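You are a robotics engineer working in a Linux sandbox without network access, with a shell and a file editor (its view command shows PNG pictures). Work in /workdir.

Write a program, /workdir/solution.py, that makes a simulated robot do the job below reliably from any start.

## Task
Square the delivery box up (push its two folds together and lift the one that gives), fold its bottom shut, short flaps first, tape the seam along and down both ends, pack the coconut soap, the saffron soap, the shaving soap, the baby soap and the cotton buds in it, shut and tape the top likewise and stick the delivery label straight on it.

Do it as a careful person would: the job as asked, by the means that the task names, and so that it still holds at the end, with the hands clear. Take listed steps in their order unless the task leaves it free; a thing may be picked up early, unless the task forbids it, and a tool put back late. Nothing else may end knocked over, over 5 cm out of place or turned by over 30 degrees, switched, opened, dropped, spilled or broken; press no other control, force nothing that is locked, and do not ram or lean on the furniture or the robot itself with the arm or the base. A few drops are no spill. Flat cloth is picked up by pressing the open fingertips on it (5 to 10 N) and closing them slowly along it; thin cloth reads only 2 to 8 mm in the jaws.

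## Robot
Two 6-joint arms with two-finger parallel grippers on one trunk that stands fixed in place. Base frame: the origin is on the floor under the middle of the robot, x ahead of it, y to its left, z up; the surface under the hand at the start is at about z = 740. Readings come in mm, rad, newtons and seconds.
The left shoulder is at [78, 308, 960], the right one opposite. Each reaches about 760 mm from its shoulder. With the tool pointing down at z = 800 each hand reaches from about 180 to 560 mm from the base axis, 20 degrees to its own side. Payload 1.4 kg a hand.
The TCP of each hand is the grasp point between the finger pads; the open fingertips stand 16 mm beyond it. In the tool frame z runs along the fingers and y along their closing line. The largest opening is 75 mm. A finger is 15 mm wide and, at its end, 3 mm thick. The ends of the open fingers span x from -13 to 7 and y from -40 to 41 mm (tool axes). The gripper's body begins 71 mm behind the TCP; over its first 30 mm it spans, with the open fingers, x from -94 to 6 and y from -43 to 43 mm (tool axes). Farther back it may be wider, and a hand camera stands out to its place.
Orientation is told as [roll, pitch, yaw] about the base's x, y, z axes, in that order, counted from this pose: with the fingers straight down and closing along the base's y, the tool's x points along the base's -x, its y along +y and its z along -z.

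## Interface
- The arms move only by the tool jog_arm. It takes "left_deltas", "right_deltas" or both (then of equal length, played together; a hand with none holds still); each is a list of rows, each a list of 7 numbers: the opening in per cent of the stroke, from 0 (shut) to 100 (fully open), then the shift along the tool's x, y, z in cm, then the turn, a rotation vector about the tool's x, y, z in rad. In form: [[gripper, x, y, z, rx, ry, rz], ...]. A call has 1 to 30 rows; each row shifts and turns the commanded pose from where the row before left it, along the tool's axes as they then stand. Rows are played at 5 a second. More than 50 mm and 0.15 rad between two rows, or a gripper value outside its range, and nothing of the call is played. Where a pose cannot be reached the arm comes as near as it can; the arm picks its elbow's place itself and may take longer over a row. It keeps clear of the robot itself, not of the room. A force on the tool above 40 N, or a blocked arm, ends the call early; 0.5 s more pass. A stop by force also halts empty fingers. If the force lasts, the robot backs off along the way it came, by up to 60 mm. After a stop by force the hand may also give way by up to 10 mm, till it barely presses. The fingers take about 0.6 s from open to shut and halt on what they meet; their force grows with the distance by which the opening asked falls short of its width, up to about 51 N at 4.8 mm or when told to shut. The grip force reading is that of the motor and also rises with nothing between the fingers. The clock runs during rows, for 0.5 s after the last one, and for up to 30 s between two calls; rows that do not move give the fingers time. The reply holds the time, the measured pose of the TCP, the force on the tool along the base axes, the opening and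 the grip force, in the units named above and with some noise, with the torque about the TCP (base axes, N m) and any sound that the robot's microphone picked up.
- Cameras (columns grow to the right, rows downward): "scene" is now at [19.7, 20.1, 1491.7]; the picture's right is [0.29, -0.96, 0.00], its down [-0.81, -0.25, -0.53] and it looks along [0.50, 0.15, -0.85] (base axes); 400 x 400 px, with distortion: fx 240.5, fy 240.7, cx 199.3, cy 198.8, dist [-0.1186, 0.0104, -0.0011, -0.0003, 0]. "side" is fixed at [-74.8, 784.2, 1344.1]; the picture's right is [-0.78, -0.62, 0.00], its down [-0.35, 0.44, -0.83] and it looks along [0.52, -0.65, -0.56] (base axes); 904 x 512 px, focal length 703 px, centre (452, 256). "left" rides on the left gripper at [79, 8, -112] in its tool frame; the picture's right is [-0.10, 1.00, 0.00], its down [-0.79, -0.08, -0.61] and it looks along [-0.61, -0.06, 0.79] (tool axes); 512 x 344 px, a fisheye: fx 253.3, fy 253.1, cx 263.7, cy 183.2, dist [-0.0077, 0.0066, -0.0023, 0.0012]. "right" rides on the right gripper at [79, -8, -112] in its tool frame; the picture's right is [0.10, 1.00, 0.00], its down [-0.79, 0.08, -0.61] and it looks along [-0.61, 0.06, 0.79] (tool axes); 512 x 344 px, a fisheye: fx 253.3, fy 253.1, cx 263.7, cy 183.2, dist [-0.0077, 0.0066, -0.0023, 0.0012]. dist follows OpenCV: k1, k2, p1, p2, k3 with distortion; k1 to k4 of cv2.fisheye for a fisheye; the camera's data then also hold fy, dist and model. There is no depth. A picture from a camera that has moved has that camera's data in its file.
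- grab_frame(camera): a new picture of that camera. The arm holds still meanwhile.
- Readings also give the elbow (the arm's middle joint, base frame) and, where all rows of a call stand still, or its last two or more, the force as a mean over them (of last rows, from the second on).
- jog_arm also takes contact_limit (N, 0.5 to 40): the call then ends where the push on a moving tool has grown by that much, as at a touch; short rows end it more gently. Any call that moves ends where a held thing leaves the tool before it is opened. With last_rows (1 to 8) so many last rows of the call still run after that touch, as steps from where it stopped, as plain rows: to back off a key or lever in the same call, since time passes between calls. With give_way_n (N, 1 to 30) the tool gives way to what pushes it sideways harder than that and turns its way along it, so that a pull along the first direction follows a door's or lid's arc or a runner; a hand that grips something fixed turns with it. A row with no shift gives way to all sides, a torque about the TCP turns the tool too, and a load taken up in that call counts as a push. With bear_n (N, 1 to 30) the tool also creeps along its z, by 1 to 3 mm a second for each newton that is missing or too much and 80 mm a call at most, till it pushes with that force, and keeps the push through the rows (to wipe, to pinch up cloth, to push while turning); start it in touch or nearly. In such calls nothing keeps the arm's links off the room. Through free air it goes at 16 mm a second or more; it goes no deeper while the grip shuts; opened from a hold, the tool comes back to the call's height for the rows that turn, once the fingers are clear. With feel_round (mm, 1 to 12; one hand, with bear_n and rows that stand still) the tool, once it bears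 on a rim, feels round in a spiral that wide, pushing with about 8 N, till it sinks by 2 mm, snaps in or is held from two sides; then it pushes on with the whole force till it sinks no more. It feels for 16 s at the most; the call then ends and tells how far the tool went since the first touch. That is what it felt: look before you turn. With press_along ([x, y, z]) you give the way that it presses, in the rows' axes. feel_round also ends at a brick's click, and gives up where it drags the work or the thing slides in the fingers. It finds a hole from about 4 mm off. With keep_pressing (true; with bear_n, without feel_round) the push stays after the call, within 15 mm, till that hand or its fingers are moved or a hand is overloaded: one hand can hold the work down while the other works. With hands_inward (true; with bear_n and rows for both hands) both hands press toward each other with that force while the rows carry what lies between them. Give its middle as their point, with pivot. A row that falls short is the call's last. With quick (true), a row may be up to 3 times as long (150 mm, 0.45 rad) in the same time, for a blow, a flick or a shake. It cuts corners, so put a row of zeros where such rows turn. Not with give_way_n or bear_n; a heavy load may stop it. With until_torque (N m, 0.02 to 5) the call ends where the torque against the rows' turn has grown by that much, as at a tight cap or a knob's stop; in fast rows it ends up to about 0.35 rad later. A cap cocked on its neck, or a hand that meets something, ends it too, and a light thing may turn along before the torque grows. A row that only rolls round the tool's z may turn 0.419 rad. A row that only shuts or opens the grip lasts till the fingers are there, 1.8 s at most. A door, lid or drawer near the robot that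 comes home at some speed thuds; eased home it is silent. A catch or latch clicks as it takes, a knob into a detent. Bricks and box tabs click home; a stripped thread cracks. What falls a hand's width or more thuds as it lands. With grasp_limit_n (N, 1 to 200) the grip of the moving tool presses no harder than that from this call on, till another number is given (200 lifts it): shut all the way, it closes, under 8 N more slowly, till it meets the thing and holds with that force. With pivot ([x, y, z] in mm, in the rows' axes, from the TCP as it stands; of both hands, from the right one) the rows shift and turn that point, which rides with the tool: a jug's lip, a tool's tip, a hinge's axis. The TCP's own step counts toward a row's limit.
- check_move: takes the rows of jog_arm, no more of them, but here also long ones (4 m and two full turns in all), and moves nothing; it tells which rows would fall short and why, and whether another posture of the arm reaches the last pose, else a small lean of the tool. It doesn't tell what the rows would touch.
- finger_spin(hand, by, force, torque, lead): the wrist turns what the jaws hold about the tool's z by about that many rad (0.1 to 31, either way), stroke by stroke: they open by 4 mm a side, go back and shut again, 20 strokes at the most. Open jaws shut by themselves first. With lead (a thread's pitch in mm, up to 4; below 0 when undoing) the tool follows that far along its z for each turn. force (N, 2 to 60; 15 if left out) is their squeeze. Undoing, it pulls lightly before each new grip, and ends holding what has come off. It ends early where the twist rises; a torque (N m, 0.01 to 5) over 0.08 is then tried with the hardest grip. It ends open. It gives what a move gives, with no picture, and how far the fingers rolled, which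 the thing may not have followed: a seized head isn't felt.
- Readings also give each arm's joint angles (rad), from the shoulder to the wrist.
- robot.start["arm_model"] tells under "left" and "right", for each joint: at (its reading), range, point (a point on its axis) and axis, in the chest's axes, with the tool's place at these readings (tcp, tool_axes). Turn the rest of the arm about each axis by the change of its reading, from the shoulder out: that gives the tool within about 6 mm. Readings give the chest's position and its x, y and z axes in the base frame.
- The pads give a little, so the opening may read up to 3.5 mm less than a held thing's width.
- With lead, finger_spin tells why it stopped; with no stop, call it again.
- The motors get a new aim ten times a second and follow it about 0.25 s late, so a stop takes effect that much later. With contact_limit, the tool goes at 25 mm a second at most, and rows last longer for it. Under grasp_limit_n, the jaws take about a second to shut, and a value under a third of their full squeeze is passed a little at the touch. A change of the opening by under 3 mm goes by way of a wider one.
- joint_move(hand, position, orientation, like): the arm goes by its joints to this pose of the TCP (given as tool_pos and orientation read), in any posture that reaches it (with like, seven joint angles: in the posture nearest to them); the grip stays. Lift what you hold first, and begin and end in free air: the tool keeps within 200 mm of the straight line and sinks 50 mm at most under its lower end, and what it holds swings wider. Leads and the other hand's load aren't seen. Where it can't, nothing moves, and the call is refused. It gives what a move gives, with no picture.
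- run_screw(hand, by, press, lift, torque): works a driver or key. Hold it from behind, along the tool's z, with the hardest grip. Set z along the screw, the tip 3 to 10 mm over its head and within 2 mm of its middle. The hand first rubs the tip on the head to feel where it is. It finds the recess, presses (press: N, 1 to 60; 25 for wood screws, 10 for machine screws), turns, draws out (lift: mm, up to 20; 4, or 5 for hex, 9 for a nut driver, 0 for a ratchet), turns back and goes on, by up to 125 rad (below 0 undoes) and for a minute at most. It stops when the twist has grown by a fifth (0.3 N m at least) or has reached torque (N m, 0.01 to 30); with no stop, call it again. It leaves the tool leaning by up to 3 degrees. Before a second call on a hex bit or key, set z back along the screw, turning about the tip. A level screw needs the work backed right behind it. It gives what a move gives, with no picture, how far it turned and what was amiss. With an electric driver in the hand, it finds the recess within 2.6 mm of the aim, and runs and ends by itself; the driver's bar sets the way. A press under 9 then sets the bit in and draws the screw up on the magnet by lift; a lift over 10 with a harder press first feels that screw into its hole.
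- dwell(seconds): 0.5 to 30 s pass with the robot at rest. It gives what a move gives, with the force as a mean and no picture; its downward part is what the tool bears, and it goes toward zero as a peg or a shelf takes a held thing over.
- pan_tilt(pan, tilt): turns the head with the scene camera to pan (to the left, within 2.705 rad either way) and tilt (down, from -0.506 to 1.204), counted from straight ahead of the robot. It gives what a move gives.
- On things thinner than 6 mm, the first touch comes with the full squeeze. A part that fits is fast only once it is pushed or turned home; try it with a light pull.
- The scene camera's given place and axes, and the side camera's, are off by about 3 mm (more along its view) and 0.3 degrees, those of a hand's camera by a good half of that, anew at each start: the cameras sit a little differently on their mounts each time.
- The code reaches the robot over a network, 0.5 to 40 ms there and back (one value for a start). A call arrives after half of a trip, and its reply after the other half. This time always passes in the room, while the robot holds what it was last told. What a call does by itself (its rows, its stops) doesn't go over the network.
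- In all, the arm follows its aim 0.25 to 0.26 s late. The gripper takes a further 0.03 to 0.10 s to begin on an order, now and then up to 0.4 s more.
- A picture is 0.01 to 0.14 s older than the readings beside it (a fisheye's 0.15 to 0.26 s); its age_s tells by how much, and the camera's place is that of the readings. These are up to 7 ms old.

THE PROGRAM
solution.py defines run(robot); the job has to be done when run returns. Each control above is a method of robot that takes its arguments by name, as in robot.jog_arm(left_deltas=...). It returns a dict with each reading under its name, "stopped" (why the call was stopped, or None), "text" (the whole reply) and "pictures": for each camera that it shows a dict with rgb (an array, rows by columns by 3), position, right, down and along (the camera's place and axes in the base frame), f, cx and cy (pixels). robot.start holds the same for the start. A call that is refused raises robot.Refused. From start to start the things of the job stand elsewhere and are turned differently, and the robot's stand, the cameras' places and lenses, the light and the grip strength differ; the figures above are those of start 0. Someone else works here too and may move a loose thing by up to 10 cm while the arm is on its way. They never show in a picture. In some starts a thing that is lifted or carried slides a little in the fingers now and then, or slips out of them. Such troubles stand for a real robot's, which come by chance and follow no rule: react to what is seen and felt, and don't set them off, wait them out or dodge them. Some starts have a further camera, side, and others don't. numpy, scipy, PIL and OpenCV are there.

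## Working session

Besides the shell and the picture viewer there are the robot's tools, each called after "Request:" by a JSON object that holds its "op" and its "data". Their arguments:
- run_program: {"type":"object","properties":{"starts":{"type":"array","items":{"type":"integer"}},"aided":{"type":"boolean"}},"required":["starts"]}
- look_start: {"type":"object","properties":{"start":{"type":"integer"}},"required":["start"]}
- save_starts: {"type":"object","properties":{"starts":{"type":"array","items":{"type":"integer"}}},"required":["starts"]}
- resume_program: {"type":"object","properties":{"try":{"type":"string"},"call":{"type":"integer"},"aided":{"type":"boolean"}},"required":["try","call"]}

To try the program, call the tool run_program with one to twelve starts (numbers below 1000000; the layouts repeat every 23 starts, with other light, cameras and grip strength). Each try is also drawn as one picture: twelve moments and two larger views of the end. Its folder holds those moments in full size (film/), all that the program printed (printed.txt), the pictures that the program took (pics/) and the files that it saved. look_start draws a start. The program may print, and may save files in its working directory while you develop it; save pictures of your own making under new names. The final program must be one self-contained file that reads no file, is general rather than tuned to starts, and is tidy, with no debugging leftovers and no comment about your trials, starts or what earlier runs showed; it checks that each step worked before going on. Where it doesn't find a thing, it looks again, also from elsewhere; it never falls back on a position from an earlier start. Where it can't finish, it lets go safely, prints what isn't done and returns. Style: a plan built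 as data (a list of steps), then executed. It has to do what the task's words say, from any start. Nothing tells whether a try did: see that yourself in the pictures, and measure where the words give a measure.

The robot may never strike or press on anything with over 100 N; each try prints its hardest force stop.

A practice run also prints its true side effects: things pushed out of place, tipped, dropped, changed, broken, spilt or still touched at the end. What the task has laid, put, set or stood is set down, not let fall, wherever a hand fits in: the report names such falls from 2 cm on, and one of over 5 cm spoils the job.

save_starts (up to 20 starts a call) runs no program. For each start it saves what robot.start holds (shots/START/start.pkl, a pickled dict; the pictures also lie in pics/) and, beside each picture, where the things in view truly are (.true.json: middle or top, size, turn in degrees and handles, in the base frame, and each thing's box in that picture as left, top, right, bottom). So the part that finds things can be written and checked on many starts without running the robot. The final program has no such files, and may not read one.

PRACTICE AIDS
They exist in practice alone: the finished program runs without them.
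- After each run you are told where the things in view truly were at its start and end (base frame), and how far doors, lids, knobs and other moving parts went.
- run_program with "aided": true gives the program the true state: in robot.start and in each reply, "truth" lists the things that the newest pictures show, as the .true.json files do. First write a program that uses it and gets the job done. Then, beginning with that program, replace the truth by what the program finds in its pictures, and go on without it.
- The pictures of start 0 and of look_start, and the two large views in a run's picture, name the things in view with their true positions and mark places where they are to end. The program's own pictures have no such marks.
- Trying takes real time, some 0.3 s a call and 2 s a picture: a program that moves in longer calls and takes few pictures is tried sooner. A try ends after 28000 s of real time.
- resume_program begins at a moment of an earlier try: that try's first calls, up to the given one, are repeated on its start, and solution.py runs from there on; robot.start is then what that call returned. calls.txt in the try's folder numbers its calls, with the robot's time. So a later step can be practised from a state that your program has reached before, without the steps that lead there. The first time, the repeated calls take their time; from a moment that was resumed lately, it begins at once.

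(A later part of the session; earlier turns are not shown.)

```bash
cd /workdir; cat src/j_tape.py
```

```text
from i_goods import *

# ----------------------------------------------------------------------------------------------
# Taping
# ----------------------------------------------------------------------------------------------

GUN_GRASP = GUN_LYING @ pose((-48, -17.5, -5), tool_axes(-Z, -Y))
GUN_WEIGHT, GUN_CENTRE, GUN_SAG = 3.9, vec(33, 3, 27), vec(0, 0, 5.5)
ROLLER, ROLLER_RADIUS = vec(141, -50, 29), 12.5
END, LID = LENGTH / 2 + CARD, HALF_HEIGHT["front"] + CARD / 2
FAR, TOP_FACE, NEAR = X, Z, -X
WALL_HIGH, WALL_LOW = 38.0, 6.0
SEAM_SPOTS = np.linspace(95, -94, 12)
TAPE_PER_RIP, ROLLER_PRESS, FLAP_PRESS = 17.0, 5.5, 14.0
FLANK = vec(7, 0, -8)


def rolling(F, grasp, face, place, press=0.0, out=0.0):
    """The aim that has the gun's roller on a face of the box, at a height on a wall or an x on the top."""
    spot = vec(place, 0, LID) if face is TOP_FACE else face * END + Z * place
    pitch = (np.interp(place, (20, 75), (86, 74)) if face is FAR else np.interp(spot[0], (-END, 15, END), (47, 86, 72))) * DEG
    gun = F @ pose(spot + GUN_SAG + face * (ROLLER_RADIUS + out), rot(Y, pitch) @ np.column_stack([X, Z, -Y])) @ pose(-ROLLER)
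    return Aim(gun @ grasp, -press * F[:3, :3] @ face, apply(inv(grasp), ROLLER))


def leaning(place, grasp, lean, loose):
    """The tool's pose when it leans about the handle, by `loose` against the gun and by the rest with it."""
    edge = vec(0, -math.copysign(63, lean), 0)
    return place @ turn_about(edge, X, lean - loose) @ grasp @ pose(R=rot(X, loose))


def gun_lean(job, place, grasp, without=("gun",), most=None):
    """The ease of taking the gun square there, and how far the hand leans about the handle for it."""
    def score(lean):
        T = leaning(place, grasp, lean, lean)
        poses = [T, T @ pose((0, 0, -45)), job.above("right", T, 85), leaning(place, grasp, lean, 0)]
        return min(6, job.ease("right", poses, blocks, 48, touched=FIXED["table"])) - 2 * abs(lean), lean

    blocks = job.blocks(["table", *without])
    return max(score(lean * DEG) for lean in range(-20, (most or job.steepest_lean) + 1, 2))


def resting_place(job):
    """The gun's own place or, where the hand would lean too far there, the nearest free one where it need not."""
    def place(values):
        return shifted(job.gun_home, (*values[:2], 0)) @ pose(R=rot(Z, values[2] * DEG))

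    def score(values, floor):
        T, lean, cost = place(values), values[3] * DEG, np.linalg.norm(values * (1, 1, 4, 0)) / 25 + values[3] / 10
        points = apply(T, body)
        room = min(8, block_distance(blocks, points).min() - 12, block_distance(goods + blocks[:1], points).min() - 35,
                   job.spare(points).min() + 15, block_distance(blocks, apply(place(values / 2), body)).min())
        poses = [leaning(T, GUN_GRASP, lean, loose) @ pose((0, 0, back)) for loose in (lean, 0) for back in (0, -85)]
        return min(room, job.ease("right", poses, blocks, 48, None, floor + cost, FIXED["table"])) - cost

    if gun_lean(job, job.gun_home, GUN_GRASP)[0] > 0:
        return job.gun_home
    blocks, body = job.blocks(["gun", "table"]), lattice(KINDS["gun"].solid, 30)
    goods = [part for name in GOODS if name in job.places for part in job.things[name]]
    ease, values = best_choice(score, (-170, -90, -25, 10), (0, 120, 25, job.steepest_lean - 5), [(-60, 0, 0, 26)], 600)
    job.note("rest", ease, values)
    return place(values)


def slide_gun(job, goal):
    """Takes the handle across its corners, with the hand leaning far, and slides the gun along the bench."""
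    def grasp(values):
        along, lean, pitch = values
        return shifted(GUN_GRASP, (along, 0, 5)) @ pose(R=rot(X, lean * DEG) @ rot(Y, pitch * DEG)) @ pose((0, -4, -6))

    def score(values, floor):
        poses = [place @ grasp(values) for place in (job.places["gun"], goal)]
        poses += [blend(*poses, 0.5)] + [job.above("right", T, back) for T in poses for back in (40, 85)]
        ease = job.ease("right", poses, job.blocks(["gun", "table"]), 60, None, floor, FIXED["table"])
        return min(12, ease) - np.abs(values) @ (0.02, 0.05, 0.05)

    def choose():
        ease, values = best_choice(score, (-85, 36, -35), (0, 64, 35), [(0, 48, 0), (-80, 55, 0)], 300)
        job.note("slide", ease, values)
        return "right", grasp(values), 56

    arm = job.arms["right"]
    reach_for_gun(job, choose)
    job.grip(right=0)
    if arm.gap < 18:
        raise Trouble("the fingers missed the tape gun's handle")
    start, end = arm.aim.pose, goal @ inv(job.places.pop("gun")) @ arm.aim.pose
    for share in [*np.linspace(0, 1, int(apart(start, end)[0] / 15) + 2)[1:], 1]:
        job.feel(most=GENTLE, right=shifted(blend(start, end, share), 2 * Z))
    job.follow(right=arm.tool())
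    leave_gun(job, goal, 56)


def reach_for_gun(job, choose):
    """The gun's own place is where it lies when the fingers first come round it."""
    untouched = job.places.get("gun") is job.gun_home and not job.gun_used
    reach_for(job, "gun", choose)
    job.gun_home, job.gun_used = job.places["gun"] if untouched else job.gun_home, True


def leave_gun(job, place, gap):
    job.grip(right=gap)
    job.put("gun", place)
    job.follow(right=[job.above("right", job.arms["right"].aim.pose, back) for back in (40, 85)])
    job.grip(right=STROKE)
    still_there(job, "right", "gun")
    if "gun" not in job.places:
        look_anew(job, "gun")


def take_gun(job):
    """Grips the gun's handle; the gun comes round square to the jaws as they shut."""
    def choose():
        ease, lean = gun_lean(job, job.places["gun"], GUN_GRASP)
        job.note("gun lean", ease, lean / DEG)
        if ease < -4:
            raise Trouble("the tape gun lies out of reach")
        return "right", GUN_GRASP @ pose(R=rot(X, lean)), 48

    if "right" in job.held:
        return
    if "gun" not in job.places:
        look_anew(job, "gun")
    for _ in range(2):
        if gun_lean(job, job.places["gun"], GUN_GRASP)[0] < 0:
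            slide_gun(job, resting_place(job))
    arm = job.arms["right"]
    reach_for_gun(job, choose)
    job.grip(right=0)
    job.note("gun gap", arm.gap)
    if not 18 < arm.gap < 27:
        job.steepest_lean = max(24, job.steepest_lean - 4)
        raise Trouble("the tape gun's handle does not sit square in the fingers")
    hold(job, "right", "gun", GUN_GRASP, GUN_WEIGHT, GUN_CENTRE)
    job.follow(right=[job.above("right", arm.aim.pose, rise, Z) for rise in (15, 100)])


def lay_gun_down(job):
    """Stands the gun on its edge, and lets it roll flat between the loosening jaws."""
    if "right" not in job.held:
        return
    arm, grasp = job.arms["right"], job.held["right"][1]
    balls, arm.carried = arm.carried, None
    place = resting_place(job)
    lean = gun_lean(job, place, grasp, most=40)[1]
    arm.carried = balls
    on_edge = leaning(place, grasp, lean, 0)
    job.travel(right=job.above("right", on_edge, 90, Z))
    job.arrive(right=shifted(on_edge, 3 * Z))
    arm.carry()
    job.follow(right=on_edge)
    del job.held["right"]
    for loose in np.linspace(0, lean, int(abs(lean) / (14 * DEG)) + 1)[1:]:
        job.open_to(right=22 * math.cos(loose) + 26 * abs(math.sin(loose)))
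        job.follow(4, right=leaning(place, grasp, lean, loose))
    leave_gun(job, place, 48)


def put_gun_back(job):
    lay_gun_down(job)
    for _ in range(4):
        if "gun" not in job.places:
            look_anew(job, "gun")
        if max(vec(*apart(job.places["gun"], job.gun_home)) / (32, 16 * DEG)) < 1:
            return
        if gun_lean(job, job.gun_home, GUN_GRASP)[0] > 0:
            take_gun(job)
            lay_gun_down(job)
        else:
            slide_gun(job, shifted(job.gun_home, -10 * X))
    raise Trouble("the tape gun is not back in its place")


def backing(F, values, out=0.0, force=0.0):
    """The aim that has the shut fingertips high on the near wall; values are the hand's yaw, lean and roll."""
    R = aimed(*values * DEG)
    reach = ((FINGER_BALLS[:2, :3] - TIP) @ R[0] + FINGER_BALLS[:2, 3]).max()
    return tip_at(apply(F, (-END - reach - out, 0, 35)), F[:3, :3] @ R, force * F[:3, 0])


def holding_flaps(F, values, out=0.0, force=0.0):
    """The aim that has a fingertip on each long flap; values are the place along the seam, the yaw and the lean."""
    spot = (values[0], 0, LID + 2.4 * out + 7 * math.sin(values[2] * DEG))
    return tip_at(apply(F, spot), F[:3, :3] @ aimed(*values[1:] * DEG), -force * Z)


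def hooking(F, values, out=0.0, force=0.0):
    """The aim that has the shut fingers' flank on the far edge; values are the hand's pitch, tilt and roll."""
    R = F[:3, :3] @ rot(Y, -values[0] * DEG)
    T = pose(apply(F, (END - 2.6, 0, LID - 2.4)) + out * R[:, 0], R @ rot(X, -values[1] * DEG) @ aimed(0, 0, values[2] * DEG))
    return Aim(T @ pose(-FLANK), -R[:, 0] * force / math.cos(values[0] * DEG), FLANK)


def plan_helper(job, gun_aims, family, low, high, gap, force):
    """The best of a family of aims for the left hand, which keep clear of the right arm with the gun."""
    F, right, blocks = job.box.frame(), job.arms["right"], job.blocks(["box"])
    box = job.box.changed(flaps={(wall, job.box.upper_end): SQUARE for wall in WALLS if family is holding_flaps})
    centres, radii = right.body(np.array([right.posture_for(aim.pose)[0] for aim in gun_aims]))
    beside = centres, np.tile(radii, len(gun_aims))

    def score(values, floor):
        aims = [family(F, values, 0, force), family(F, values, 25)]
        return min(job.ease("left", aims, blocks, gap, beside, floor), 36 + 2 * job.ease("left", aims[:1], box.blocks, gap))

    ease, values = best_choice(score, low, high, tries=200, enough=25)
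    job.note("helper", ease, values)
    if ease < 0:
        raise Trouble("the left hand has no room to steady the box")
    job.open_to(left=gap)
    return lambda *arguments: family(F, values, *arguments)


def roll_along(job, F, grasp, face, start, end, steady=None):
    """Rolls the tape on from start to end and lifts the roller; returns how many of the rips due were not heard."""
    def step(place, press, out=0.0):
        job.feel(right=rolling(F, grasp, face, place, press, out), **({"left": steady(0, press)} if steady else {}))
        return (apply(inv(F) @ arm.tool() @ inv(grasp), ROLLER) - GUN_SAG)[0 if face is TOP_FACE else 2]

    arm, way = job.arms["right"], 1 if face is FAR else -1
    job.rips, due = 0, 1 + round(abs(end - start) / TAPE_PER_RIP)
    for _ in range(3):
        if abs(step(start, 0, 4) - start) < 2:
            break
    step(start, 2)
    beyond = vec(3, 6, 9) if face is FAR else vec(-1, -3)
    for place in [*np.linspace(start, end, int(abs(end - start) / 6) + 2), *(end + beyond)]:
        reached = step(place, ROLLER_PRESS + job.failures)
        job.note("|", f"{reached:.0f}:{job.rips}")
        if job.rips >= due and (end - reached) * way < 10:
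            step(reached, ROLLER_PRESS)
            break
    lifted = [shifted(arm.aim.pose, out * F[:3, :3] @ face) for out in (0, 60 if face is TOP_FACE else 16)]
    job.follow(8, right=lifted, **({"left": steady(0)} if steady else {}))
    return max(0, due - job.rips)


def tape_wall(job, F, grasp, face, start, end, steady):
    for _ in range(2):
        job.arrive(right=rolling(F, grasp, face, start, 0, 9), left=steady(0))
        missed = roll_along(job, F, grasp, face, start, end, steady)
        if not missed:
            break
    job.follow(6, left=steady(25))
    if missed:
        raise Trouble("too little tape came off on the box's end")


def ready_to_tape(job):
    """Takes the gun if need be; returns the box's frame, the usual grasp shifted to where the roller is, and the views."""
    for _ in range(3):
        under_way = "right" in job.held and not job.failures
        take_gun(job)
        F, arm = job.box.frame(), job.arms["right"]
        if apart(arm.aim.pose, rolling(F, GUN_GRASP, TOP_FACE, 0).pose)[1] > 50 * DEG:
            job.travel(right=rolling(F, GUN_GRASP, TOP_FACE, 60, 0, 70))
        views = job.look("scene", *SIDE) if under_way else job.watch_box("left") + job.look("right")
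        job.see_box(views[:2], rigid=True)
        grasp = see_hold(job, "right", views)
        if apart(grasp, GUN_GRASP)[1] < 9 * DEG:
            return job.box.frame(), shifted(GUN_GRASP, ROLLER - apply(GUN_GRASP @ inv(grasp), ROLLER)), views[:2]
        put_gun_back(job)
    raise Trouble("the tape gun does not stay straight in the fingers")


def bare_spots(job, views):
    """The spots along the seam that do not show the tape, which is warmer in colour than the card beside it."""
    gun = placed(job.arms["right"].tool() @ inv(job.held["right"][1]), KINDS["gun"].solid)
    points = apply(job.box.frame(), [[(x, y, LID) for y in (-42, -11, 11, 42)] for x in SEAM_SPOTS])
    votes = np.zeros(len(SEAM_SPOTS))
    for view in views:
        pixels, behind = view.project(points), view.covered([(T, half + 10) for T, half in gun])
        shown = view.usable(pixels) & (sample(behind.astype(np.float32), pixels) < 0.5)
        warmth = sample(cv2.blur(view.tints[..., 0], (3, 3)), pixels)
        if shown[:, ::3].any():
            card = np.median(warmth[:, ::3][shown[:, ::3]])
            votes += (np.tanh((warmth - card - 0.17) / 0.1) * shown)[:, 1:3].sum(1)
    job.note("tape", votes)
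    return SEAM_SPOTS[votes <= 0]


def tape_far_end(job):
    """Lays the tape up the far wall, with the left fingertips behind the near wall."""
    F, grasp, _ = ready_to_tape(job)
    gun_aims = [rolling(F, grasp, FAR, z) for z in (WALL_LOW, WALL_HIGH)]
    steady = plan_helper(job, gun_aims, backing, (-70, 30, -90), (10, 75, 90), 0, ROLLER_PRESS)
    job.travel(right=rolling(F, grasp, FAR, WALL_HIGH, 0, 18), left=steady(25))
    tape_wall(job, F, grasp, FAR, WALL_LOW, WALL_HIGH, steady)


def tape_flaps_shut(job):
    """Lays the tape on the seam's far part, while the left hand holds the flaps shut."""
    F, grasp, _ = ready_to_tape(job)
    gun_aims = [rolling(F, grasp, TOP_FACE, x) for x in (END, 20)]
    steady = plan_helper(job, gun_aims, holding_flaps, (-65, -30, 15), (-45, 0, 45), 56, FLAP_PRESS)
    job.travel(right=rolling(F, grasp, FAR, LID + 10, 0, 16), left=steady(25))
    for out, gap in ((16, 56), (12, 56), (8, 56), (5, 40), (2, 26)):
        job.open_to(left=gap)
        job.feel(left=steady(out), right=rolling(F, grasp, FAR, LID + 22 - out / 2, 0, 12))
    job.feel(left=steady(0, FLAP_PRESS + job.failures))
    job.note("flaps held", -job.arms["left"].shortfall(), job.arms["left"].push(), job.arms["left"].lag())
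    job.feel(12, right=rolling(F, grasp, TOP_FACE, SEAM_SPOTS[0] + 3, 0, 9))
    missed = roll_along(job, F, grasp, TOP_FACE, SEAM_SPOTS[0], SEAM_SPOTS[4])
    job.follow(left=[steady(0), steady(25)])
    if missed > 2:
        raise Trouble("too little tape came off on the flaps")
    job.put_box(job.box.changed(flaps={(wall, job.box.upper_end): SQUARE for wall in WALLS}))
    job.stand_back("left")


def tape_seam(job):
    """Rolls the tape on along the seam till none of it is bare."""
    for _ in range(4):
        F, grasp, views = ready_to_tape(job)
        bare = bare_spots(job, views)
        if not len(bare):
            return
        start = min(bare[0] + 3, SEAM_SPOTS[0])
        job.travel(right=rolling(F, grasp, TOP_FACE, start, 0, 30))
        job.feel(right=rolling(F, grasp, TOP_FACE, start, 0, 14))
        roll_along(job, F, grasp, TOP_FACE, start, bare[-1])
    raise Trouble("the seam still shows bare")


def tape_near_end(job):
    """Lays the tape down the near wall, with the left fingers' flank on the far edge, and tears it off."""
    F, grasp, _ = ready_to_tape(job)
    gun_aims = [job.arms["right"].aim, rolling(F, grasp, NEAR, WALL_HIGH), rolling(F, grasp, NEAR, WALL_LOW)]
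    steady = plan_helper(job, gun_aims, hooking, (15, -10, -30), (45, 55, 30), 0, ROLLER_PRESS)
    job.travel(right=rolling(F, grasp, NEAR, LID + 40, 0, 14), left=steady(25))
    job.feel(12, right=rolling(F, grasp, NEAR, LID + 20, 0, 12))
    tape_wall(job, F, grasp, NEAR, WALL_HIGH, WALL_LOW, steady)
    job.stand_back("left")
    job.follow(right=rolling(F, grasp, NEAR, 105, 0, 30))
```

```bash
cd /workdir; cat src/d_rig.py
```

```text
from c_body import *

# ----------------------------------------------------------------------------------------------
# Moving the soft arms
# ----------------------------------------------------------------------------------------------

TIP = vec(0, 0, 16)
STROKE = 75.0
FULL_GRIP = 200
SOFTNESS = 1 / vec(90, 90, 90, 10, 10, 9)
UNREAD_FLEX = vec(0.11, 0.11, 0.11, 0.035, 0.035, 0.035)
FRICTION = vec(0.6, 0.6, 0.6, 0.06, 0.06, 0.06)
FIRM, GENTLE = vec(7, 7, 7, 2.2, 2.2, 2), vec(2.2, 2.2, 2.2, 0.9, 0.9, 0.7)
MOST_LAG = vec(122, 0.48)
TALLEST = 185.0
FIXED = {
    "table": [block(np.eye(4), (0, -1500, 500), (1500, 1500, TABLE))],
    "trunk": [block(np.eye(4), (-75, -440, 790), (173, 440, 868)), block(np.eye(4), (-90, -50, 890), (15, 50, 1560))],
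}


class Trouble(Exception):
    """A step did not go as it should."""


class Stopped(Trouble):
    """A move ended early."""


class Aim:
    """Where the tool is truly to be, and the force with which its point `at` is to push there."""

    trim = np.zeros(6)

    def __init__(self, T, push=(0, 0, 0), at=TIP, trim=trim):
        self.pose, self.push, self.at, self.trim = T, np.asarray(push, float), at, trim

    def toward(self, other, s):
        return Aim(blend(self.pose, other.pose, s), self.push + s * (other.push - self.push),
                   other.at if other.push.any() else self.at, self.trim + s * (other.trim - self.trim))


def tip_at(point, R, push=(0, 0, 0)):
    return Aim(pose(point, R) @ pose(-TIP), push)


def droop(posture):
    """How far the hand's own weight bends the wrist beyond what its motors read."""
    pitch = posture[1] + posture[2] + posture[3] - math.pi / 2
    sideways = math.sin(pitch) * math.sin(posture[4])
    return vec(0, 0, 0, 0.42 * math.tanh(3 * math.cos(pitch)), -0.27 * math.tanh(3 * sideways), 0) * DEG


class Arm:
    """One arm: its errors, its load and what it was last told."""

    def __init__(self, hand, reply):
        self.hand = hand
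        self.zeros, self.stand, self.camera_seat = np.zeros(6), np.eye(4), np.eye(4)
        self.weight, self.weight_at, self.carried = 0.0, np.zeros(3), None
        self.read(reply)
        self.command, self.opening, self.aim = self.reading, self.gap, Aim(self.reading)

    def read(self, reply):
        turn = Rotation.from_euler("xyz", reply[self.hand + "_orientation"]).as_matrix()
        self.reading = pose(reply[self.hand + "_tool_pos"], turn @ DOWN)
        self.gap = min(STROKE, max(0.0, reply[self.hand + "_finger_gap"]))
        self.angles = [float(angle) for angle in reply[self.hand + "_joint angles"]]

    def carry(self, weight=0.0, at=(0, 0, 0), balls=None):
        self.weight, self.weight_at, self.carried = weight, vec(*at), balls

    def body(self, postures, gap=None, bare=False):
        balls = hand_balls(max(self.gap, self.opening) if gap is None else gap, None if bare else self.carried)
        centres, radii = arm_balls(self.hand, postures, balls)
        return apply(self.stand, centres), radii

    def posture_for(self, T):
        posture, margin = inverse(self.hand, inv(self.stand) @ T)
        return posture - droop(posture), margin

    def pose_for(self, posture):
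        return self.stand @ forward(self.hand, posture + droop(posture))

    def lag(self):
        return inverse(self.hand, self.command)[0] - inverse(self.hand, self.reading)[0]

    def posture(self):
        return inverse(self.hand, self.reading)[0] + self.zeros - UNREAD_FLEX * self.lag()

    def tool(self):
        return self.pose_for(self.posture())

    def tip(self):
        return apply(self.tool(), TIP)

    def shortfall(self):
        return apply(self.aim.pose, TIP) - self.tip()

    def levers(self, posture, at):
        """Joint torques for each newton along the base axes at a point of the tool."""
        T, points, axes, _ = chain(self.hand, posture)
        return np.cross(axes, apply(T, at) - points) / 1000

    def order(self, aim):
        """The command that brings the tool to the aim."""
        posture, margin = self.posture_for(aim.pose)
        if margin < -0.03:
            raise Trouble(f"the {self.hand} hand cannot reach {aim.pose[:3, 3].round()}")
        torque = aim.trim.copy()
        if aim.push.any():
            torque += self.levers(posture, aim.at) @ aim.push
        if self.weight:
            torque += self.levers(posture, self.weight_at)[:, 2] * self.weight
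        told = posture - self.zeros + SOFTNESS * (1 + UNREAD_FLEX) * torque
        return forward(self.hand, np.clip(told, COMMAND_LOW, COMMAND_HIGH))

    def ease_of_pushing(self, aim):
        """A push is told as a pose beyond the aim, which must not lie too far off, nor in the robot's trunk."""
        told = self.order(aim)
        centres, radii = arm_balls(self.hand, inverse(self.hand, told)[0], hand_balls(STROKE / 2))
        lag = vec(*apart(told, self.order(Aim(aim.pose)))) / (1 + UNREAD_FLEX.mean())
        return min(150 * (1 - (lag / MOST_LAG).max()), (block_distance(FIXED["trunk"], centres) - radii).min())

    def torques(self):
        """What the joints bear beyond the load, from how far they give way."""
        return self.lag() / SOFTNESS - self.levers(self.posture(), self.weight_at)[:, 2] * self.weight

    def push(self, at=TIP, along=None):
        """The likeliest force with which the tool pushes, mainly along a direction where one is known."""
        spread = 900 * np.eye(3) if along is None else 900 * np.outer(along, along) + 0.5 * np.eye(3)
        levers = self.levers(self.posture(), at)
        return spread @ levers.T @ np.linalg.solve(levers @ spread @ levers.T + np.diag(FRICTION ** 2), self.torques())

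    def trimmed(self, aim, most):
        """The aim, with the torques added that now hold the tool off its course."""
        trim, pressing = self.torques(), aim if aim.push.any() else self.aim
        if pressing.push.any():
            along = unit(pressing.push)
            trim = trim - self.levers(self.posture(), pressing.at) @ along * (self.push(pressing.at, along) @ along)
        return Aim(aim.pose, aim.push, aim.at, trim / max(1, np.abs(trim / most).max()))


COMMAND_LOW = np.maximum(JOINT_LOW + 0.004, vec(-9, -9, 0.3, -9, -9, -9))
COMMAND_HIGH = JOINT_HIGH - 0.004


class Rig:
    """The robot, with moves that keep clear of the known things."""

    def __init__(self, robot):
        self.robot = robot
        self.arms = {hand: Arm(hand, robot.start) for hand in SIDE}
        self.things = dict(FIXED)
        self.ground = None
        self.random = np.random.default_rng(0)

    def call(self, control, **arguments):
        reply = getattr(self.robot, control)(**arguments)
        if "t" in reply:
            for arm in self.arms.values():
                arm.read(reply)
        return reply

    def wait(self, seconds):
        self.call("dwell", seconds=seconds)

    def play(self, tracks, **options):
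        """Plays, for each hand, a list of (aim, command) pairs, one to a row."""
        count = max(len(track) for track in tracks.values())
        for first in range(0, count, 30):
            rows = {}
            for hand, track in tracks.items():
                arm, rows[hand + "_deltas"] = self.arms[hand], []
                for index in range(first, min(count, first + 30)):
                    arm.aim, command = track[min(index, len(track) - 1)]
                    change, arm.command = inv(arm.command) @ command, command
                    row = np.r_[100 * arm.opening / STROKE, change[:3, 3] / 10, rotvec(change)]
                    rows[hand + "_deltas"].append(row.tolist())
            reply = self.call("jog_arm", **rows, **options)
            if reply["stopped"] or "out of reach" in reply["text"]:
                for hand in tracks:
                    self._stay(hand)
                raise Stopped(reply["stopped"] or "a hand could not go all the way")

    def _stay(self, hand):
        """Makes the measured pose the commanded one, so that the next rows start from a known pose."""
        arm = self.arms[hand]
        arm.command = arm.reading
        turn = Rotation.from_matrix(arm.reading[:3, :3] @ DOWN).as_euler("xyz")
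        with contextlib.suppress(self.robot.Refused):
            self.call("joint_move", hand=hand, position=arm.reading[:3, 3].tolist(), orientation=turn.tolist(), like=arm.angles)
        arm.aim = Aim(arm.tool())

    def follow(self, step=10.0, turn=0.1, **ways):
        """Both hands go straight from aim to aim, in step with each other."""
        ways = {hand: [a if isinstance(a, Aim) else Aim(a) for a in (way if isinstance(way, list) else [way])]
                for hand, way in ways.items()}
        tracks = {hand: [(self.arms[hand].aim, self.arms[hand].command)] for hand in ways}
        for index in range(max(len(way) for way in ways.values())):
            legs = {hand: (tracks[hand][-1][0], way[min(index, len(way) - 1)]) for hand, way in ways.items()}
            rows = 1.0
            for hand, (start, end) in legs.items():
                far, wide = apart(start.pose, end.pose)
                told_far, told_wide = apart(tracks[hand][-1][1], self.arms[hand].order(end))
                rows = max(rows, far / step, wide / turn, told_far / max(step, 15), told_wide / 0.12)
            rows = math.ceil(rows - 0.05)
            for row in range(1, rows + 1):
                self._add_row(tracks, {hand: start.toward(end, row / rows) for hand, (start, end) in legs.items()})
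        self.play({hand: track[1:] for hand, track in tracks.items()})

    def feel(self, step=6.0, most=FIRM, **aims):
        """One short move that makes up for whatever held the hands back before it."""
        aims = {hand: aim if isinstance(aim, Aim) else Aim(aim) for hand, aim in aims.items()}
        self.follow(step, **{hand: self.arms[hand].trimmed(aim, most) for hand, aim in aims.items()})

    def arrive(self, step=8.0, within=1.2, **aims):
        """Goes straight to the aims, and makes up for the joints' friction till the fingertips are there."""
        before = {hand: self.arms[hand].aim for hand in aims}
        self.follow(step, **aims)
        if any(np.linalg.norm(self.arms[hand].shortfall()) > 25 for hand in aims):
            self.follow(step, **before)
            raise Trouble("something holds a hand back")
        for _ in range(2):
            if any(np.linalg.norm(self.arms[hand].shortfall()) > within for hand in aims):
                self.feel(most=GENTLE, **aims)

    def _add_row(self, tracks, aims):
        orders = {hand: (tracks[hand][-1][1], self.arms[hand].order(aim)) for hand, aim in aims.items()}
        parts = int(max((vec(*apart(*pair)) / (48, 0.145)).max() for pair in orders.values())) + 1
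        for hand, (before, after) in orders.items():
            tracks[hand] += [(aims[hand], blend(before, after, (part + 1) / parts)) for part in range(parts)]

    def open_to(self, **gaps):
        """Sets the openings that the fingers take on during the next move."""
        for hand, gap in gaps.items():
            self.arms[hand].opening = gap

    def grip(self, limit=FULL_GRIP, **gaps):
        self.open_to(**gaps)
        self.play({hand: [(self.arms[hand].aim, self.arms[hand].command)] for hand in gaps}, grasp_limit_n=limit)

    def blocks(self, without=()):
        return [b for name, blocks in self.things.items() if name not in without for b in blocks]

    def clutter(self, points):
        """Distance to the things that are not the job's; till the bench is mapped, they may stand anywhere."""
        return self.ground.clutter(points) if self.ground else points[..., 2] - (TABLE + TALLEST)

    def other(self, hand):
        return self.arms["left" if hand == "right" else "right"]

    def room(self, hand, postures, blocks, beside=None, gap=None, touched=()):
        """Clearance of each ball in each posture; the fingers alone may meet the touched blocks."""
        centres, radii = self.arms[hand].body(postures, gap)
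        room = np.minimum(block_distance(blocks, centres), self.clutter(centres))
        links = sum(len(balls) for balls in ARM_BALLS.values())
        room[:, :-links] = np.minimum(room[:, :-links], shoulder_distance(hand, centres[:, 4 - links], centres[:, :-links]))
        if touched:
            rest = slice(2 * len(FINGER_BALLS), None)
            room[:, rest] = np.minimum(room[:, rest], block_distance(touched, centres[:, rest]) + 10)
        if beside is not None:
            distances = cdist(centres.reshape(-1, 3), beside[0].reshape(-1, 3)) - beside[1]
            room = np.minimum(room, distances.min(1).reshape(room.shape) - 10)
        return room - radii

    def ease(self, hand, poses, blocks, gap=None, beside=None, floor=-np.inf, touched=()):
        """How comfortably the poses are reached: the least of clearance (mm) and joint margin (0.01 rad)."""
        postures, worst = [], np.inf
        for T in poses:
            posture, margin = self.arms[hand].posture_for(T.pose if isinstance(T, Aim) else T)
            postures.append(posture)
            worst = min(worst, 100 * margin, 500 * margin - 4)
            if isinstance(T, Aim) and T.push.any() and margin > 0:
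                worst = min(worst, self.arms[hand].ease_of_pushing(T))
            if worst <= floor:
                return worst
        return min(worst, self.room(hand, np.array(postures), blocks, beside, gap, touched).min())

    def route(self, hand, goal, beside, margin=18.0):
        """Postures that lead to the goal clear of everything."""
        arm, blocks = self.arms[hand], self.blocks()
        ends = np.array([arm.posture_for(arm.aim.pose)[0], goal])
        end_room, end_centres = self.room(hand, ends, blocks, beside), arm.body(ends)[0]

        def free(a, b):
            postures = np.linspace(a, b, int(np.abs((b - a) * JOINT_SWEEP).sum() / 14) + 2)
            for some in (postures[2::5], postures):
                if len(some):
                    gone = np.linalg.norm(arm.body(some)[0][:, None] - end_centres, axis=-1)
                    needed = np.minimum(margin, (end_room - 3 + 0.12 * gone).min(1))
                    if wrist_radius(some).min() < 70 or (self.room(hand, some, blocks, beside) < needed).any():
                        return False
            return True

        path = self._search(*ends, free)
        if path is None:
            raise Trouble(f"no free way for the {hand} arm")
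        for _ in range(25 if len(path) > 2 else 0):
            first, last = sorted(self.random.uniform(0, len(path) - 1, 2))
            a, b = (path[int(s)] + s % 1 * (path[int(s) + 1] - path[int(s)]) for s in (first, last))
            if int(first) < int(last) and free(a, b):
                path = path[:int(first) + 1] + [a, b] + path[int(last) + 1:]
        return path

    def _search(self, start, goal, free):
        """Grows a tree of postures from either end till the two join."""
        if free(start, goal):
            return [start, goal]
        trees = [[[start]], [[goal]]]
        for attempt in range(1500):
            tree, facing = trees[attempt % 2], trees[1 - attempt % 2]
            spread = vec(0.4, 0.5, 0.5, 0.6, 0.5, 0.6) * self.random.uniform(0.2, 1 + attempt / 300)
            target = start + self.random.uniform() * (goal - start) + spread * self.random.normal(size=6)
            target = np.clip(target, COMMAND_LOW + 0.12, COMMAND_HIGH - 0.12)
            branch = min(tree, key=lambda path: np.linalg.norm((path[-1] - target) * JOINT_SWEEP))
            far = np.linalg.norm((branch[-1] - target) * JOINT_SWEEP)
            target = branch[-1] + (target - branch[-1]) * min(1, self.random.uniform(40, 250) / far)
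            if free(branch[-1], target):
                tree.append(branch + [target])
                nearest = min(facing, key=lambda path: np.linalg.norm((path[-1] - target) * JOINT_SWEEP))
                if free(target, nearest[-1]):
                    return (tree[-1] + nearest[::-1])[::1 - 2 * (attempt % 2)]
        return None

    def travel(self, step=40.0, **goals):
        """Takes the hands to their goals through free air, both at once where their ways are apart."""
        standing = {hand: arm.posture() for hand, arm in self.arms.items()}
        paths = {}
        for hand, goal in goals.items():
            arm, other = self.arms[hand], self.other(hand)
            posture, margin = arm.posture_for(goal.pose if isinstance(goal, Aim) else goal)
            if margin < -0.03:
                raise Trouble(f"the {hand} hand cannot reach its goal")
            paths[hand] = self._paced(arm, self.route(hand, posture, other.body(standing[other.hand])), step)
            standing[hand] = posture
        groups = [[hand] for hand in paths]
        if len(paths) == 2:
            rows = np.arange(max(len(path) for path in paths.values()))
            (a, ra), (b, rb) = (self.arms[h].body(p[np.minimum(rows, len(p) - 1)]) for h, p in paths.items())
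            if min((cdist(p, q) - ra[:, None] - rb).min() for p, q in zip(a, b)) > 50:
                groups = [list(paths)]
        for group in groups:
            self.follow(48, 0.145, **{hand: [self.arms[hand].pose_for(q) for q in paths[hand]] for hand in group})

    @staticmethod
    def _paced(arm, path, step):
        """One posture for each row along the path, with a gentle start and end."""
        fine = np.vstack([np.linspace(a, b, 12, endpoint=False) for a, b in zip(path, path[1:])] + [path[-1]])
        poses = [arm.pose_for(q) for q in fine]
        costs = [max(vec(*apart(a, b)) / (step, 0.12 * step / 40)) for a, b in zip(poses, poses[1:])]
        costs = np.r_[0, np.cumsum(np.maximum(costs, np.abs(np.diff(fine, axis=0)).max(1) / 0.2))]
        speeds = np.r_[0.5, np.ones(math.ceil(max(0, costs[-1] - 1.4))), 0.6, 0.3]
        marks = np.cumsum(speeds) / speeds.sum() * costs[-1]
        return np.column_stack([np.interp(marks, costs, joint) for joint in fine.T])


JOINT_SWEEP = vec(450, 450, 400, 250, 180, 100)


def best_choice(score, low, high, seeds=(), tries=400, enough=np.inf):
    """The values between low and high that score best: a random search that narrows round the leaders."""
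    random, low, high = np.random.default_rng(0), vec(*low), vec(*high)
    leaders = []
    for attempt in range(tries):
        if attempt < len(seeds):
            values = np.clip(seeds[attempt], low, high)
        elif attempt < tries // 4:
            values = random.uniform(low, high)
        else:
            left = 1 - attempt / tries
            parent = leaders[int(random.uniform() * left * len(leaders))][1]
            spread = (high - low) * (0.03 + 0.25 * left) * random.uniform(0.2, 1)
            values = np.clip(parent + spread * random.normal(size=len(low)) * (random.uniform(size=len(low)) < 0.6), low, high)
        floor = leaders[-1][0] if len(leaders) == 8 else -np.inf
        leaders = sorted(leaders + [(score(values, floor), values)], key=lambda leader: -leader[0])[:8]
        if leaders[0][0] >= enough:
            break
    return leaders[0]
```

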